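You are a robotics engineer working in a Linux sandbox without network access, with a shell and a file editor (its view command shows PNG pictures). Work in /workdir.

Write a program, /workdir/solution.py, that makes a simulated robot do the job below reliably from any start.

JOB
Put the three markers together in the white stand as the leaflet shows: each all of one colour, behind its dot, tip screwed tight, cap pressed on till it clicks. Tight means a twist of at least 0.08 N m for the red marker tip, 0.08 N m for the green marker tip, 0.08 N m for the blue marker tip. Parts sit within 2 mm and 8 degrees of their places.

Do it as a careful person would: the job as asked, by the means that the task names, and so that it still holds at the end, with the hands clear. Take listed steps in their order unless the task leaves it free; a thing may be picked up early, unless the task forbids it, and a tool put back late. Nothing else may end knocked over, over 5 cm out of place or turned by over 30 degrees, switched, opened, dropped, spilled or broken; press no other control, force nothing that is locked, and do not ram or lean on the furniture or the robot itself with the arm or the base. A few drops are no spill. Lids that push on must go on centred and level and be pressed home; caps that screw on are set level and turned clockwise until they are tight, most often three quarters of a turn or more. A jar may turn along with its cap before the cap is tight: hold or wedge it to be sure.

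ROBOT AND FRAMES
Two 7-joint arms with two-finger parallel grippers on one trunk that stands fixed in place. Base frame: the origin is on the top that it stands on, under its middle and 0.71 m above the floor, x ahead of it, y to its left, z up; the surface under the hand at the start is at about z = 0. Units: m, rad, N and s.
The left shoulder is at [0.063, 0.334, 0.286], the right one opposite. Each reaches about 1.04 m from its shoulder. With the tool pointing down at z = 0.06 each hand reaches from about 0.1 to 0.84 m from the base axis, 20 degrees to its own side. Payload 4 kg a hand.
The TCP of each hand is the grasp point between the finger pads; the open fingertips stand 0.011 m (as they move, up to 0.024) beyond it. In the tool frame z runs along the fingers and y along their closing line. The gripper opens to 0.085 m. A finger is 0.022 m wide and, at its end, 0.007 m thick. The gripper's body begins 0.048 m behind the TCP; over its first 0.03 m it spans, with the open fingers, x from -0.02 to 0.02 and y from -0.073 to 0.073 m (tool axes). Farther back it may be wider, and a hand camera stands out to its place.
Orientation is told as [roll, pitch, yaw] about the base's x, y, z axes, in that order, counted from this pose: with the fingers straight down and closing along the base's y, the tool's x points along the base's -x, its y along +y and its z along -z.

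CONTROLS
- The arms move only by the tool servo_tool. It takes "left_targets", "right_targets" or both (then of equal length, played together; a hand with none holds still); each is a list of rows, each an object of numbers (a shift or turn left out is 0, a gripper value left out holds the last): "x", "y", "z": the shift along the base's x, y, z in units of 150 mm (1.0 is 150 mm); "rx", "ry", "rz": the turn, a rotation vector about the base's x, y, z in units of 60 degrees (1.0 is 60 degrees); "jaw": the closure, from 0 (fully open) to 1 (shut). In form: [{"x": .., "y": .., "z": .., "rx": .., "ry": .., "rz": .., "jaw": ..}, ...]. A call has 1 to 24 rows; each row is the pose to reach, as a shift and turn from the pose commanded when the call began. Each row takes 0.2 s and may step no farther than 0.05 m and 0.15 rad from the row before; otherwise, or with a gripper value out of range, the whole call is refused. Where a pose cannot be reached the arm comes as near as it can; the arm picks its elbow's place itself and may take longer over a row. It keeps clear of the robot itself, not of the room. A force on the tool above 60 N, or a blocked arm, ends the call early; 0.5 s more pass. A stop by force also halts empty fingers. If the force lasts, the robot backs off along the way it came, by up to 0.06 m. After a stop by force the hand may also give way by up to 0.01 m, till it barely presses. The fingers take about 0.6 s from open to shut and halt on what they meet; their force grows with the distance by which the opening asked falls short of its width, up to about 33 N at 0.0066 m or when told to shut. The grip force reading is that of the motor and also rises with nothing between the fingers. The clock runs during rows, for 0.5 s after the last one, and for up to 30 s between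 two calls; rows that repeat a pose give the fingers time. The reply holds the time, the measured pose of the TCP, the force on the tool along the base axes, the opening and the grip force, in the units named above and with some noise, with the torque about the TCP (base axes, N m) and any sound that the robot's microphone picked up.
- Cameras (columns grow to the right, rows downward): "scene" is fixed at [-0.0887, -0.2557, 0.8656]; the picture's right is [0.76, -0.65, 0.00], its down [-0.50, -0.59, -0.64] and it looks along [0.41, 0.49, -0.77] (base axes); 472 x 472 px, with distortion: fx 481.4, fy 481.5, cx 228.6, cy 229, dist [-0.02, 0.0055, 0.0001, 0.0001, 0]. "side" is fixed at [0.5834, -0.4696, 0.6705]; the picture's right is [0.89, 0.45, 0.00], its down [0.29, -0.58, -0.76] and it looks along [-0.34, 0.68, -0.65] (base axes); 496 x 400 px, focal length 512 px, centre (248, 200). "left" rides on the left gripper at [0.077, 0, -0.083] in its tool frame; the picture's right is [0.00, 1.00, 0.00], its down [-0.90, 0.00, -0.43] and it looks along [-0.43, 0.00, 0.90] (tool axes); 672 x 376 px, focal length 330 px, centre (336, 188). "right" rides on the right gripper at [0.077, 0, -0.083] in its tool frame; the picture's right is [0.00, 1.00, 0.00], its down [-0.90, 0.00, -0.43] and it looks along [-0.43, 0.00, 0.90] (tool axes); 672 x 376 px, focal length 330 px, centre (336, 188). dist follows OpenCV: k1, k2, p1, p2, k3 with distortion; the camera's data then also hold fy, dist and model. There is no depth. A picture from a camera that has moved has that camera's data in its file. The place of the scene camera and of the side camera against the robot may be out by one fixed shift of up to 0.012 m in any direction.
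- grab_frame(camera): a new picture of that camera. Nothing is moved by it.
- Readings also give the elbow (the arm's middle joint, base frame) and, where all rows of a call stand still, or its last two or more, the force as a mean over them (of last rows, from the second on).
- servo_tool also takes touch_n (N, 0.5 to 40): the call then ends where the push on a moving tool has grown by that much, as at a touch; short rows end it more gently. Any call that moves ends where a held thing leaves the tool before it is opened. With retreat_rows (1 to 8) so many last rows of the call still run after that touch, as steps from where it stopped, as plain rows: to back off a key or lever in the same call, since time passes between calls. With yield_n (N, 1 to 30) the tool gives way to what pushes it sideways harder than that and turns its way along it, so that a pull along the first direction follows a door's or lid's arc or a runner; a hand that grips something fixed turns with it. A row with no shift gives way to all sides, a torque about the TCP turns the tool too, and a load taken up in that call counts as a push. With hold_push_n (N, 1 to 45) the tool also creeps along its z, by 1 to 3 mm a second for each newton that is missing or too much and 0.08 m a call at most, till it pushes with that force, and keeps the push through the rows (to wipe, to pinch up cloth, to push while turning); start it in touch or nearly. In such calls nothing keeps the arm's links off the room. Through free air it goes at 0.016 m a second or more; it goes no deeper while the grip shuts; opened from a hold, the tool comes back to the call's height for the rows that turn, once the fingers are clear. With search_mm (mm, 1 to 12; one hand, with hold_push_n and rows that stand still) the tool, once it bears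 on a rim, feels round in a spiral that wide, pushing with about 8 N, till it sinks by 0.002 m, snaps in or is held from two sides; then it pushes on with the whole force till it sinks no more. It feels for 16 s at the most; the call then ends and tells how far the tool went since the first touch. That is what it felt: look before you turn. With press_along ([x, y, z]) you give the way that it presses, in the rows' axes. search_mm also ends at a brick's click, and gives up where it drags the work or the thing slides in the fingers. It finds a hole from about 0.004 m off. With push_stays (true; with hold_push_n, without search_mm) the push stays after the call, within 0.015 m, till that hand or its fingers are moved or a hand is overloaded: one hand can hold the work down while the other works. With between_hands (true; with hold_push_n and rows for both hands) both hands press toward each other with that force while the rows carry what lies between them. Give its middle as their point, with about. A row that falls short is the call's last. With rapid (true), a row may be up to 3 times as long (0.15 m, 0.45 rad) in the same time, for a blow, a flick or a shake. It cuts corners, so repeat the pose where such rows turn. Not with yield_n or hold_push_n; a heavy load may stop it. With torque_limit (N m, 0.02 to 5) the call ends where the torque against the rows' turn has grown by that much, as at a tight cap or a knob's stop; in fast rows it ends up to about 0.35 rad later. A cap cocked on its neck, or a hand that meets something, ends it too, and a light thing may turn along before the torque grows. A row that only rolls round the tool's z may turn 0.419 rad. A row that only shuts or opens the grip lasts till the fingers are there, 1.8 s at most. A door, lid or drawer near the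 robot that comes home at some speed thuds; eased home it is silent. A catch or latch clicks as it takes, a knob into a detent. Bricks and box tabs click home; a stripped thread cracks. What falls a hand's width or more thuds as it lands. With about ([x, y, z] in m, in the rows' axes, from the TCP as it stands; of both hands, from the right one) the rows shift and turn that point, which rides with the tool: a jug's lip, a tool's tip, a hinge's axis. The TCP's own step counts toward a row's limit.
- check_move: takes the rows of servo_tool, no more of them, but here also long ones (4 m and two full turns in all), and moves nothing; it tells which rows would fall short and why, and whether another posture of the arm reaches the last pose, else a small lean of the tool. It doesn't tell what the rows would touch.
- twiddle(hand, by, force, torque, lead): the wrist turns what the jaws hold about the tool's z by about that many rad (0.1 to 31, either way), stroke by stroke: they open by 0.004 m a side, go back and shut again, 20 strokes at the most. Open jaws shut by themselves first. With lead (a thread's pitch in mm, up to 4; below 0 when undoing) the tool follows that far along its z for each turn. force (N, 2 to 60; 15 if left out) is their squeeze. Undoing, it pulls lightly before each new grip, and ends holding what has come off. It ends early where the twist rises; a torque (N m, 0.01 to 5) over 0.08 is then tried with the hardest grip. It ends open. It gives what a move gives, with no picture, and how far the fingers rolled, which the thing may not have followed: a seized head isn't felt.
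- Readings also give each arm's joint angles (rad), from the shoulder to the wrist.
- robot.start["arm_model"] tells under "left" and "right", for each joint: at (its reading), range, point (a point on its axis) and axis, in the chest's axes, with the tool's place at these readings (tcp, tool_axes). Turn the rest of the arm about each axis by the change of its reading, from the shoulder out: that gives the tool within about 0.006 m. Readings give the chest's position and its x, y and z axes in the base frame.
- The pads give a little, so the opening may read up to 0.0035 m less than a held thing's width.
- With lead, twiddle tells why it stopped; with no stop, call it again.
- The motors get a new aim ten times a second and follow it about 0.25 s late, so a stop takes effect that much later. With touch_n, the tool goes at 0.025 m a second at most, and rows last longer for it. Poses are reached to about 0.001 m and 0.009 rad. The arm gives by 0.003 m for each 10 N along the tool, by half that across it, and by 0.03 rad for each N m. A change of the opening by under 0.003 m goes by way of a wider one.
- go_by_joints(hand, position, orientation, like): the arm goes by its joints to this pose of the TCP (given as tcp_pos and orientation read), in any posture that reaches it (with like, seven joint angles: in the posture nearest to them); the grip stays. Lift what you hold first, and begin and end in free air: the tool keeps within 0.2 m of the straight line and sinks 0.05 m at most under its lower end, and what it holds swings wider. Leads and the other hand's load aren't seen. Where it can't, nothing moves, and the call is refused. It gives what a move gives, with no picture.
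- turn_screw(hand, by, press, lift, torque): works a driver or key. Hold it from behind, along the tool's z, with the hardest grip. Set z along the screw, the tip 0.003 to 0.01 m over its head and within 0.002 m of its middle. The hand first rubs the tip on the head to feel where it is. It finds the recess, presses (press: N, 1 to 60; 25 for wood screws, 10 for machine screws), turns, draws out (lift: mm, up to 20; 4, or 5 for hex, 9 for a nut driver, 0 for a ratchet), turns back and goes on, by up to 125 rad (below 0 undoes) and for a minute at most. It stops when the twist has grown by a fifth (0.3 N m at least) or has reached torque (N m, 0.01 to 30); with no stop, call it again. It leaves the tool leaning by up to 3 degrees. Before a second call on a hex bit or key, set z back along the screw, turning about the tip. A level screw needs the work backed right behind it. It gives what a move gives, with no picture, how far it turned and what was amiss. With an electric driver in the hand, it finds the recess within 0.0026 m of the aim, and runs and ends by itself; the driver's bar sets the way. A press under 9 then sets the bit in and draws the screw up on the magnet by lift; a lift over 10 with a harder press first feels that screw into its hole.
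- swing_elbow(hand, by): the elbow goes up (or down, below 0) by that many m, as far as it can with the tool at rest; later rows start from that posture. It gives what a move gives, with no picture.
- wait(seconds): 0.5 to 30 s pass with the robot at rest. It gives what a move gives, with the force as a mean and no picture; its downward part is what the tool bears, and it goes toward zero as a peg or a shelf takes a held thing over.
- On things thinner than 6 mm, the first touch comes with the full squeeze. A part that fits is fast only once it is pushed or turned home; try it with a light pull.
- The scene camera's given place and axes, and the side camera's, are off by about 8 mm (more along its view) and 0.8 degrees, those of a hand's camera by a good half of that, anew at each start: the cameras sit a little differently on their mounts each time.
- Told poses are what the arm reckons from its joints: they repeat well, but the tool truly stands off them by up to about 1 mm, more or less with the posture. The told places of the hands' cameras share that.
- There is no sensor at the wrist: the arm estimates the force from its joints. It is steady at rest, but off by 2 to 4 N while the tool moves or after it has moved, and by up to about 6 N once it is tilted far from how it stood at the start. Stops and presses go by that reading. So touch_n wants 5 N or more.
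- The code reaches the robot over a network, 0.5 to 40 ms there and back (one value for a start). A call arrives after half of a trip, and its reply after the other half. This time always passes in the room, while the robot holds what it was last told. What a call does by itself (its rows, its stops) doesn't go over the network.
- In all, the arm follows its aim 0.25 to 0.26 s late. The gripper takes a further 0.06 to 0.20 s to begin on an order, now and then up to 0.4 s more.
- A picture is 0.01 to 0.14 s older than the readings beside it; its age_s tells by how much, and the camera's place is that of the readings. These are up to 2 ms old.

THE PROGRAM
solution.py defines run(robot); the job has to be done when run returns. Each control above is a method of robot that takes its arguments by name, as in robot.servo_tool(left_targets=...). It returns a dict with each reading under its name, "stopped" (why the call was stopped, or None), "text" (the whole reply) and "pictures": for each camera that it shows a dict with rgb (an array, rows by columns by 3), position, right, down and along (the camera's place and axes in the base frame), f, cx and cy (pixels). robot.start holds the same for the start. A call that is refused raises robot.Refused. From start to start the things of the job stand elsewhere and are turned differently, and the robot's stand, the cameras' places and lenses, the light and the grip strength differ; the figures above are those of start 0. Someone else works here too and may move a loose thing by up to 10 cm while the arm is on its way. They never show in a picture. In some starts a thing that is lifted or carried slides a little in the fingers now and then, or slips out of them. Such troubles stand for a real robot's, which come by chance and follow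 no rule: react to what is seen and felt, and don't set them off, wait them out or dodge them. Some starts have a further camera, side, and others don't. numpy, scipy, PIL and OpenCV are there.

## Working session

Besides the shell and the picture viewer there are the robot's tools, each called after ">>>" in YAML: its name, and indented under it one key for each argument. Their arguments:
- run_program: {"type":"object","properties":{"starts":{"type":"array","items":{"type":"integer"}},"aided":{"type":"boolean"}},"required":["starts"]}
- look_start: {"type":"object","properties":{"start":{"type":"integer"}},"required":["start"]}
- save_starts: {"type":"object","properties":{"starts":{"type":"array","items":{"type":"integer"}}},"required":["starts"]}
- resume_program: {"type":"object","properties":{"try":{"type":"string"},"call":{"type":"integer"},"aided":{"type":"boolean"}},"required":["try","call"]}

Start 0 reads:
time_s: 0.0
left_tcp_pos: [0.4928, 0.3877, 0.2886]
left_orientation: [0.0, 0.0, 0.0]
left_wrist_force: [0.0, 0.0, 0.0]
left_ft_torque: [0.0, 0.0, 0.0]
left_grip_width: 0.0853
left_gripper_force: 0.0
left_joint angles: [0.634, 0.515, 1.222, 1.553, -0.487, 1.417, -2.52]
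left_elbow: [0.2369, 0.2122, 0.649]
right_tcp_pos: [0.3667, -0.0834, 0.3568]
right_orientation: [0.0, 0.0, 0.0]
right_wrist_force: [0.0, 0.0, 0.0]
right_ft_torque: [0.0, 0.0, 0.0]
right_grip_width: 0.0853
right_gripper_force: 0.2
right_joint angles: [0.473, 0.206, -0.255, 1.473, 0.052, 1.47, 2.414]
right_elbow: [0.1382, -0.2971, 0.6981]
chest position: [0.0001, -0.0002, 0.2858]
chest axes: [[1.0, -0.0002, 0.0], [0.0002, 1.0, 0.0], [0.0, 0.0, 1.0]]
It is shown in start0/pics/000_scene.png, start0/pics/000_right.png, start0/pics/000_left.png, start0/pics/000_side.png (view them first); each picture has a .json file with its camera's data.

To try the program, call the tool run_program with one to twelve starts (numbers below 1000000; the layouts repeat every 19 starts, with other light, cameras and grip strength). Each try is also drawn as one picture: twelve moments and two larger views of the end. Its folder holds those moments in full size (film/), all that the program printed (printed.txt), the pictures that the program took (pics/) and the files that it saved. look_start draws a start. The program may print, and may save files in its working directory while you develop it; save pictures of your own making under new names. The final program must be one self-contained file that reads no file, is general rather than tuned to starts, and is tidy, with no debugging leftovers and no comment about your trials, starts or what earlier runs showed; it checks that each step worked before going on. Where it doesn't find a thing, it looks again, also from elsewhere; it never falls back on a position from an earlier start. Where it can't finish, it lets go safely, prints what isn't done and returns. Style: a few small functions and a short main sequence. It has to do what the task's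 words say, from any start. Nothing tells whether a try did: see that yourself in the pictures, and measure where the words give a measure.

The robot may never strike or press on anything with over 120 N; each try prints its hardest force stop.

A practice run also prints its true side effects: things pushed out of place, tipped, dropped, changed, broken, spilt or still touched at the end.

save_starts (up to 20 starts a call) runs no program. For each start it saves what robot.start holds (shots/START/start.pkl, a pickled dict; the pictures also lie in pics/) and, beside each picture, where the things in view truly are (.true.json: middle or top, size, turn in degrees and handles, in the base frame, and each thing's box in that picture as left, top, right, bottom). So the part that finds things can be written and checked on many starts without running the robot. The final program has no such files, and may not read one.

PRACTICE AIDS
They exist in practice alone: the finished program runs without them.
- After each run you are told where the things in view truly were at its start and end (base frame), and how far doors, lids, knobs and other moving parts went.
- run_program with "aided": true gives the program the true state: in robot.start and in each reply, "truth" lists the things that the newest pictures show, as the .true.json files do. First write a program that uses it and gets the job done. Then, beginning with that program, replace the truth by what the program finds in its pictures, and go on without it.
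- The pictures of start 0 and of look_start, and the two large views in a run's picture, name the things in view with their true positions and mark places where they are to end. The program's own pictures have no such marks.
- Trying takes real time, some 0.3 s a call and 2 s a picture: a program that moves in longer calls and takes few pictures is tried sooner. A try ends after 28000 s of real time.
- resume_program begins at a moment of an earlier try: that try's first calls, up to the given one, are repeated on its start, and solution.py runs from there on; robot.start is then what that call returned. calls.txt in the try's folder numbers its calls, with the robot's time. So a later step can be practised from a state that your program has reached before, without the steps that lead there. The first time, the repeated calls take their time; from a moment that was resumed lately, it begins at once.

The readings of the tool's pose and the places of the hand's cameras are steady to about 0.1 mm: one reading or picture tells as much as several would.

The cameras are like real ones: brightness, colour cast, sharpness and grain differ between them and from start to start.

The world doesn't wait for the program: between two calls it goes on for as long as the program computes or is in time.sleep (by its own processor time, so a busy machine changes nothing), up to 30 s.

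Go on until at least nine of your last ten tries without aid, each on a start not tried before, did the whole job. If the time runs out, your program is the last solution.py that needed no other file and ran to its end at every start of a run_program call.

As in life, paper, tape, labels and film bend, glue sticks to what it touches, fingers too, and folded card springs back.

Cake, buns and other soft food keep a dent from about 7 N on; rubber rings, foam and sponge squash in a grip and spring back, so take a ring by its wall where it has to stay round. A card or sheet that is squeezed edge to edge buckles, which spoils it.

```bash
cd /workdir; ls -laR . | head -50; for f in start0/pics/*.json; do echo $f; cat $f; echo; done; nproc; python3 -V; pip list 2>/dev/null
```

```text
.:
total 16
drwxr-xr-x  4 agent agent 4096 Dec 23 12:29 .
drwxr-xr-x 22 root  root  4096 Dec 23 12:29 ..
drwxr-xr-x  2 agent agent 4096 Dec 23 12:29 pics
drwxr-xr-x  3 agent agent 4096 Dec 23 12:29 start0

./pics:
total 8
drwxr-xr-x 2 agent agent 4096 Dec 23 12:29 .
drwxr-xr-x 4 agent agent 4096 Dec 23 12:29 ..

./start0:
total 12
drwxr-xr-x 3 agent agent 4096 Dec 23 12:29 .
drwxr-xr-x 4 agent agent 4096 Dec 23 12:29 ..
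drwxr-xr-x 2 agent agent 4096 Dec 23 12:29 pics

./start0/pics:
total 1504
drwxr-xr-x 2 agent agent   4096 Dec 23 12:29 .
drwxr-xr-x 3 agent agent   4096 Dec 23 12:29 ..
-rw-r--r-- 1 agent agent    195 Jan  1  1970 000_left.json
-rw-r--r-- 1 agent agent 398782 Jan  1  1970 000_left.png
-rw-r--r-- 1 agent agent    198 Jan  1  1970 000_right.json
-rw-r--r-- 1 agent agent 348746 Jan  1  1970 000_right.png
-rw-r--r-- 1 agent agent    275 Jan  1  1970 000_scene.json
-rw-r--r-- 1 agent agent 395581 Jan  1  1970 000_scene.png
-rw-r--r-- 1 agent agent    198 Jan  1  1970 000_side.json
-rw-r--r-- 1 agent agent 361546 Jan  1  1970 000_side.png
start0/pics/000_left.json
{"position": [0.4152, 0.3882, 0.3709], "right": [0.0001, 1.0, -0.001], "down": [0.9025, 0.0004, 0.4307], "along": [0.4307, -0.0009, -0.9025], "f": 330.1, "cx": 336.0, "cy": 188.0, "age_s": 0.021}
start0/pics/000_right.json
{"position": [0.2904, -0.0835, 0.4403], "right": [-0.0004, 1.0, -0.0011], "down": [0.9027, 0.0007, 0.4303], "along": [0.4303, -0.0008, -0.9027], "f": 330.1, "cx": 336.0, "cy": 188.0, "age_s": 0.026}
start0/pics/000_scene.json
{"position": [-0.0887, -0.2557, 0.8656], "right": [0.7629, -0.6466, 0.0], "down": [-0.497, -0.5864, -0.6396], "along": [0.4135, 0.4879, -0.7687], "f": 481.4, "cx": 228.6, "cy": 229.0, "fy": 481.5, "dist": [-0.02, 0.0055, 0.0001, 0.0001, 0], "model": "radial", "age_s": 0.115}
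start0/pics/000_side.json
{"position": [0.5834, -0.4696, 0.6705], "right": [0.8925, 0.4511, 0.0], "down": [0.2936, -0.5808, -0.7592], "along": [-0.3425, 0.6776, -0.6508], "f": 512.5, "cx": 248.0, "cy": 200.0, "age_s": 0.058}
2
Python 3.13.15
```

View /workdir/start0/pics/000_scene.png

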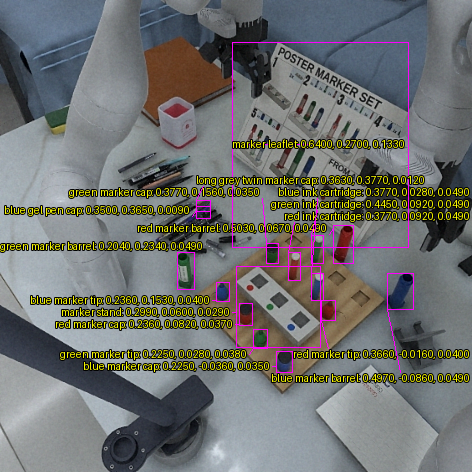

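View /workdir/start0/pics/000_right.png

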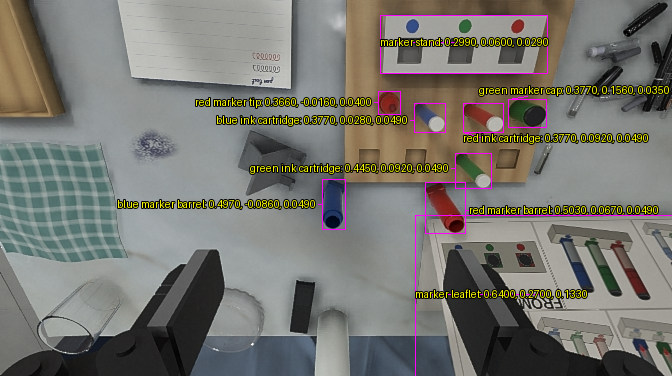

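View /workdir/start0/pics/000_left.png

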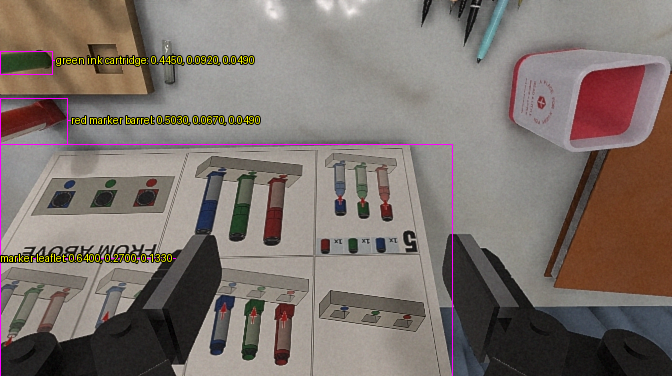

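View /workdir/start0/pics/000_side.png

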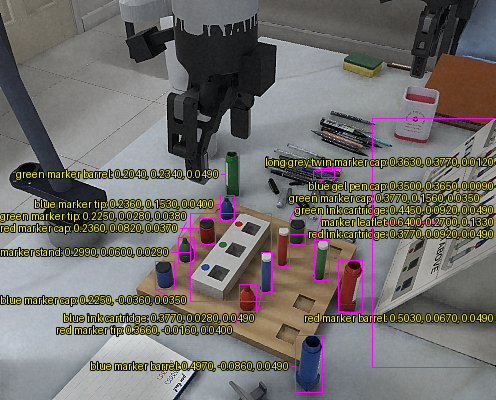

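>>> save_starts:
  starts: [0,1,2,3,4,5,6,7,8,9,10,11,12,13,14,15,16,17,18]

```text
shots/0: start.pkl, pics/000_scene.true.json, pics/000_right.true.json, pics/000_left.true.json, pics/000_side.true.json
shots/1: start.pkl, pics/000_scene.true.json, pics/000_right.true.json, pics/000_left.true.json, pics/000_side.true.json
shots/2: start.pkl, pics/000_scene.true.json, pics/000_right.true.json, pics/000_left.true.json, pics/000_side.true.json
shots/3: start.pkl, pics/000_scene.true.json, pics/000_right.true.json, pics/000_left.true.json, pics/000_side.true.json
shots/4: start.pkl, pics/000_scene.true.json, pics/000_right.true.json, pics/000_left.true.json, pics/000_side.true.json
shots/5: start.pkl, pics/000_scene.true.json, pics/000_right.true.json, pics/000_left.true.json, pics/000_side.true.json
shots/6: start.pkl, pics/000_scene.true.json, pics/000_right.true.json, pics/000_left.true.json, pics/000_side.true.json
shots/7: start.pkl, pics/000_scene.true.json, pics/000_right.true.json, pics/000_left.true.json, pics/000_side.true.json
shots/8: start.pkl, pics/000_scene.true.json, pics/000_right.true.json, pics/000_left.true.json, pics/000_side.true.json
shots/9: start.pkl, pics/000_scene.true.json, pics/000_right.true.json, pics/000_left.true.json, pics/000_side.true.json
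shots/10: start.pkl, pics/000_scene.true.json, pics/000_right.true.json, pics/000_left.true.json, pics/000_side.true.json
shots/11: start.pkl, pics/000_scene.true.json, pics/000_right.true.json, pics/000_left.true.json, pics/000_side.true.json
shots/12: start.pkl, pics/000_scene.true.json, pics/000_right.true.json, pics/000_left.true.json, pics/000_side.true.json
shots/13: start.pkl, pics/000_scene.true.json, pics/000_right.true.json, pics/000_left.true.json, pics/000_side.true.json
shots/14: start.pkl, pics/000_scene.true.json, pics/000_right.true.json, pics/000_left.true.json, pics/000_side.true.json
shots/15: start.pkl, pics/000_scene.true.json, pics/000_right.true.json, pics/000_left.true.json, pics/000_side.true.json
shots/16: start.pkl, pics/000_scene.true.json, pics/000_right.true.json, pics/000_left.true.json, pics/000_side.true.json
shots/17: start.pkl, pics/000_scene.true.json, pics/000_right.true.json, pics/000_left.true.json, pics/000_side.true.json
shots/18: start.pkl, pics/000_scene.true.json, pics/000_right.true.json, pics/000_left.true.json, pics/000_side.true.json
```

```bash
cd /workdir; ls -R shots | head -40; python3 -c "
import numpy, scipy, cv2, PIL; print(numpy.__version__, scipy.__version__, cv2.__version__, PIL.__version__)
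try:
    import matplotlib; print('mpl')
except Exception as e: print(e)
"; free -g
```

```text
shots:
0
1
10
11
12
13
14
15
16
17
18
2
3
4
5
6
7
8
9

shots/0:
pics
start.pkl

shots/0/pics:
000_left.json
000_left.png
000_left.true.json
000_right.json
000_right.png
000_right.true.json
000_scene.json
000_scene.png
000_scene.true.json
000_side.json
000_side.png
000_side.true.json

shots/1:
2.3.5 1.16.1 4.12.0 12.3.0
No module named 'matplotlib'
               total        used        free      shared  buff/cache   available
Mem:               3           0           3           0           0           3
Swap:              0           0           0
```

```bash
cd /workdir; cat shots/0/pics/000_scene.true.json; echo; python3 -c "
import pickle
s=pickle.load(open('shots/0/start.pkl','rb'))
for k,v in s.items():
    if k=='pictures':
        for c,p in v.items(): print(c,{a:(b if a!='rgb' else b.shape) for a,b in p.items()})
    else: print(k,v)
"
```

```text
{"time_s": 0.0, "things": [{"name": "marker stand", "centre": [0.299, 0.06, 0.029], "size": [0.176, 0.06, 0.026], "yaw": -90.0, "tilt": 0, "foot_top_z": [0.016, 0.042], "box": [236, 266, 320, 347]}, {"name": "red marker barrel", "centre": [0.503, 0.067, 0.049], "size": [0.026, 0.026, 0.097], "yaw": 114.0, "tilt": 0, "foot_top_z": [0.0, 0.097], "box": [333, 225, 353, 263]}, {"name": "red ink cartridge", "centre": [0.377, 0.092, 0.049], "size": [0.016, 0.016, 0.088], "yaw": -90.0, "tilt": 0, "foot_top_z": [0.005, 0.093], "box": [288, 252, 300, 280]}, {"name": "green marker barrel", "centre": [0.204, 0.234, 0.049], "size": [0.026, 0.026, 0.097], "yaw": -57.0, "tilt": 0, "foot_top_z": [0.0, 0.097], "box": [177, 252, 194, 289]}, {"name": "green ink cartridge", "centre": [0.445, 0.092, 0.049], "size": [0.016, 0.016, 0.088], "yaw":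 -90.0, "tilt": 0, "foot_top_z": [0.005, 0.093], "box": [311, 235, 323, 263]}, {"name": "blue marker barrel", "centre": [0.497, -0.086, 0.049], "size": [0.026, 0.026, 0.097], "yaw": 155.0, "tilt": 0, "foot_top_z": [0.0, 0.097], "box": [387, 273, 413, 309]}, {"name": "blue ink cartridge", "centre": [0.377, 0.028, 0.049], "size": [0.016, 0.016, 0.088], "yaw": -90.0, "tilt": 0, "foot_top_z": [0.005, 0.093], "box": [311, 273, 323, 300]}, {"name": "red marker tip", "centre": [0.366, -0.016, 0.04], "size": [0.026, 0.026, 0.048], "yaw": 75.0, "tilt": 0, "foot_top_z": [0.016, 0.065], "box": [321, 300, 335, 320]}, {"name": "red marker cap", "centre": [0.236, 0.082, 0.037], "size": [0.026, 0.026, 0.042], "yaw": 61.0, "tilt": 0, "foot_top_z": [0.016, 0.058], "box": [239, 303, 252, 325]}, {"name": "green marker tip", "centre": [0.225, 0.028, 0.038], "size": [0.026, 0.026, 0.048], "yaw": -90.0, "tilt": 0, "foot_top_z": [0.014, 0.063], "box": [253, 329, 267, 348]}, {"name": "green marker cap", "centre": [0.377, 0.156, 0.035], "size": [0.026, 0.026, 0.042], "yaw": -90.0, "tilt": 0, "foot_top_z": [0.014, 0.056], "box": [266, 243, 278, 263]}, {"name": "blue marker tip", "centre": [0.236, 0.153, 0.04], "size": [0.026, 0.026, 0.048], "yaw": 46.0, "tilt": 0, "foot_top_z": [0.016, 0.065], "box": [216, 282, 229, 301]}, {"name": "blue marker cap", "centre": [0.225, -0.036, 0.035], "size": [0.026, 0.026, 0.042], "yaw": -90.0, "tilt": 0, "foot_top_z": [0.014, 0.056], "box": [276, 351, 292, 372]}, {"name": "marker leaflet", "centre": [0.64, 0.27, 0.133], "size": [0.42, 0.193, 0.265], "yaw": -89.0, "tilt": 0, "foot_top_z": [0.0, 0.265], "box": [232, 42, 408, 247]}, {"name": "long grey twin marker cap", "centre": [0.363, 0.377, 0.012], "size": [0.01, 0.011, 0.04], "yaw": -88.0, "tilt": 90, "foot_top_z":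 [0.006, 0.018], "box": [196, 200, 210, 211]}, {"name": "blue gel pen cap", "centre": [0.35, 0.365, 0.009], "size": [0.009, 0.01, 0.044], "yaw": -89.0, "tilt": 91, "foot_top_z": [0.004, 0.015], "box": [196, 206, 210, 218]}]}
stopped None
text time_s: 0.0
left_tcp_pos: [0.4928, 0.3877, 0.2886]
left_orientation: [0.0, 0.0, 0.0]
left_wrist_force: [0.0, 0.0, 0.0]
left_ft_torque: [0.0, 0.0, 0.0]
left_grip_width: 0.0853
left_gripper_force: 0.0
left_joint angles: [0.634, 0.515, 1.222, 1.553, -0.487, 1.417, -2.52]
left_elbow: [0.2369, 0.2122, 0.649]
right_tcp_pos: [0.3667, -0.0834, 0.3568]
right_orientation: [0.0, 0.0, 0.0]
right_wrist_force: [0.0, 0.0, 0.0]
right_ft_torque: [0.0, 0.0, 0.0]
right_grip_width: 0.0853
right_gripper_force: 0.2
right_joint angles: [0.473, 0.206, -0.255, 1.473, 0.052, 1.47, 2.414]
right_elbow: [0.1382, -0.2971, 0.6981]
chest position: [0.0001, -0.0002, 0.2858]
chest axes: [[1.0, -0.0002, 0.0], [0.0002, 1.0, 0.0], [0.0, 0.0, 1.0]]
time_s 0.0
left_tcp_pos [0.4928, 0.3877, 0.2886]
left_orientation [0.0, 0.0, 0.0]
left_wrist_force [0.0, 0.0, 0.0]
left_ft_torque [0.0, 0.0, 0.0]
left_grip_width 0.0853
left_gripper_force 0.0
left_joint angles [0.634, 0.515, 1.222, 1.553, -0.487, 1.417, -2.52]
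left_elbow [0.2369, 0.2122, 0.649]
right_tcp_pos [0.3667, -0.0834, 0.3568]
right_orientation [0.0, 0.0, 0.0]
right_wrist_force [0.0, 0.0, 0.0]
right_ft_torque [0.0, 0.0, 0.0]
right_grip_width 0.0853
right_gripper_force 0.2
right_joint angles [0.473, 0.206, -0.255, 1.473, 0.052, 1.47, 2.414]
right_elbow [0.1382, -0.2971, 0.6981]
chest position [0.0001, -0.0002, 0.2858]
chest axes [[1.0, -0.0002, 0.0], [0.0002, 1.0, 0.0], [0.0, 0.0, 1.0]]
scene {'position': array([-0.0887, -0.2557,  0.8656]), 'right': array([ 0.7629, -0.6466,  0.    ]), 'down': array([-0.497 , -0.5864, -0.6396]), 'along': array([ 0.4135,  0.4879, -0.7687]), 'f': 481.4, 'cx': 228.6, 'cy': 229.0, 'fy': 481.5, 'dist': array([-0.02  ,  0.0055,  0.0001,  0.0001,  0.    ]), 'model': 'radial', 'age_s': 0.115, 'rgb': (472, 472, 3)}
right {'position': array([ 0.2904, -0.0835,  0.4403]), 'right': array([-4.0e-04,  1.0e+00, -1.1e-03]), 'down': array([9.027e-01, 7.000e-04, 4.303e-01]), 'along': array([ 4.303e-01, -8.000e-04, -9.027e-01]), 'f': 330.1, 'cx': 336.0, 'cy': 188.0, 'age_s': 0.026, 'rgb': (376, 672, 3)}
left {'position': array([0.4152, 0.3882, 0.3709]), 'right': array([ 1.e-04,  1.e+00, -1.e-03]), 'down': array([9.025e-01, 4.000e-04, 4.307e-01]), 'along': array([ 4.307e-01, -9.000e-04, -9.025e-01]), 'f': 330.1, 'cx': 336.0, 'cy': 188.0, 'age_s': 0.021, 'rgb': (376, 672, 3)}
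side {'position': array([ 0.5834, -0.4696,  0.6705]), 'right': array([0.8925, 0.4511, 0.    ]), 'down': array([ 0.2936, -0.5808, -0.7592]), 'along': array([-0.3425,  0.6776, -0.6508]), 'f': 512.5, 'cx': 248.0, 'cy': 200.0, 'age_s': 0.058, 'rgb': (400, 496, 3)}
arm_model {'left': {'at': [0.63321, 0.51417, 1.22103, 1.55282, -0.48695, 1.41668, -2.51956], 'range': [[-3.05433, 3.05433], [-2.19911, 2.19911], [-3.05433, 3.05433], [0.03491, 2.53073], [-3.05433, 3.05433], [-2.04204, 2.04204], [-3.05433, 3.05433]], 'point': [[0.06, 0.33, -0.1283], [0.0632, 0.3343, 0.0], [0.1504, 0.2782, 0.1832], [0.2367, 0.2121, 0.3634], [0.4071, 0.3272, 0.3286], [0.4923, 0.388, 0.3124], [0.4925, 0.3879, 0.145]], 'axis': [[0.0, 0.0, -1.0], [0.5918, 0.8061, 0.0], [0.3965, -0.2911, 0.8707], [-0.4566, 0.7603, 0.4621], [0.8035, 0.5754, -0.1528], [-0.5823, 0.813, -0.0004], [0.0007, 0.0001, -1.0]], 'slides': [False, False, False, False, False, False, False], 'tcp': [0.4926, 0.3879, 0.0029], 'tool_axes': [[-1.0, 0.0005, -0.0007], [0.0005, 1.0, 0.0001], [0.0007, 0.0001, -1.0]]}, 'right': {'at': [0.47281, 0.20595, -0.25517, 1.47323, 0.05184, 1.46887, 2.41362], 'range': [[-3.05433, 3.05433], [-2.19911, 2.19911], [-3.05433, 3.05433], [0.03491, 2.53073], [-3.05433, 3.05433], [-2.04204, 2.04204], [-3.05433, 3.05433]], 'point': [[0.06, -0.33, -0.1283], [0.0624, -0.3348, 0.0], [0.1036, -0.3209, 0.206], [0.1377, -0.2965, 0.4122], [0.2883, -0.1538, 0.3914], [0.3669, -0.0835, 0.3806], [0.3667, -0.0834, 0.2132]], 'axis': [[0.0, 0.0, 1.0], [-0.4554, 0.8903, 0.0], [-0.182, -0.0931, -0.9789], [-0.6606, 0.749, 0.0516], [-0.7426, -0.6619, 0.1015], [-0.6654, 0.7465, 0.0], [-0.0001, -0.0001, 1.0]], 'slides': [False, False, False, False, False, False, False], 'tcp': [0.3668, -0.0834, 0.0711], 'tool_axes': [[-1.0, 0.0, -0.0001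], [0.0, 1.0, 0.0001], [0.0001, 0.0001, -1.0]]}}
```

```bash
cd /workdir; mkdir -p tmp; cat > mont.py <<'E'
import sys, cv2, numpy as np
def mont(ims, cols, out, scale=1):
    h=max(i.shape[0] for i in ims); w=max(i.shape[1] for i in ims)
    rows=(len(ims)+cols-1)//cols
    M=np.zeros((rows*h,cols*w,3),np.uint8)
    for k,i in enumerate(ims):
        M[k//cols*h:k//cols*h+i.shape[0],k%cols*w:k%cols*w+i.shape[1]]=i
    if scale!=1: M=cv2.resize(M,None,fx=scale,fy=scale,interpolation=cv2.INTER_CUBIC if scale>1 else cv2.INTER_AREA)
    cv2.imwrite(out,M)
if __name__=='__main__':
    out=sys.argv[1]; cols=int(sys.argv[2]); sc=float(sys.argv[3])
    ims=[]
    for f in sys.argv[4:]:
        i=cv2.imread(f)
        cv2.putText(i,f[-28:],(2,12),0,0.4,(0,255,255),1)
        ims.append(i)
    mont(ims,cols,out,sc)
E
python3 mont.py tmp/a.png 3 1.2 shots/{0,1,2,3,4,5}/pics/000_scene.png; python3 mont.py tmp/b.png 1 3 shots/0/pics/000_scene.png
```

```text
(no output)
```

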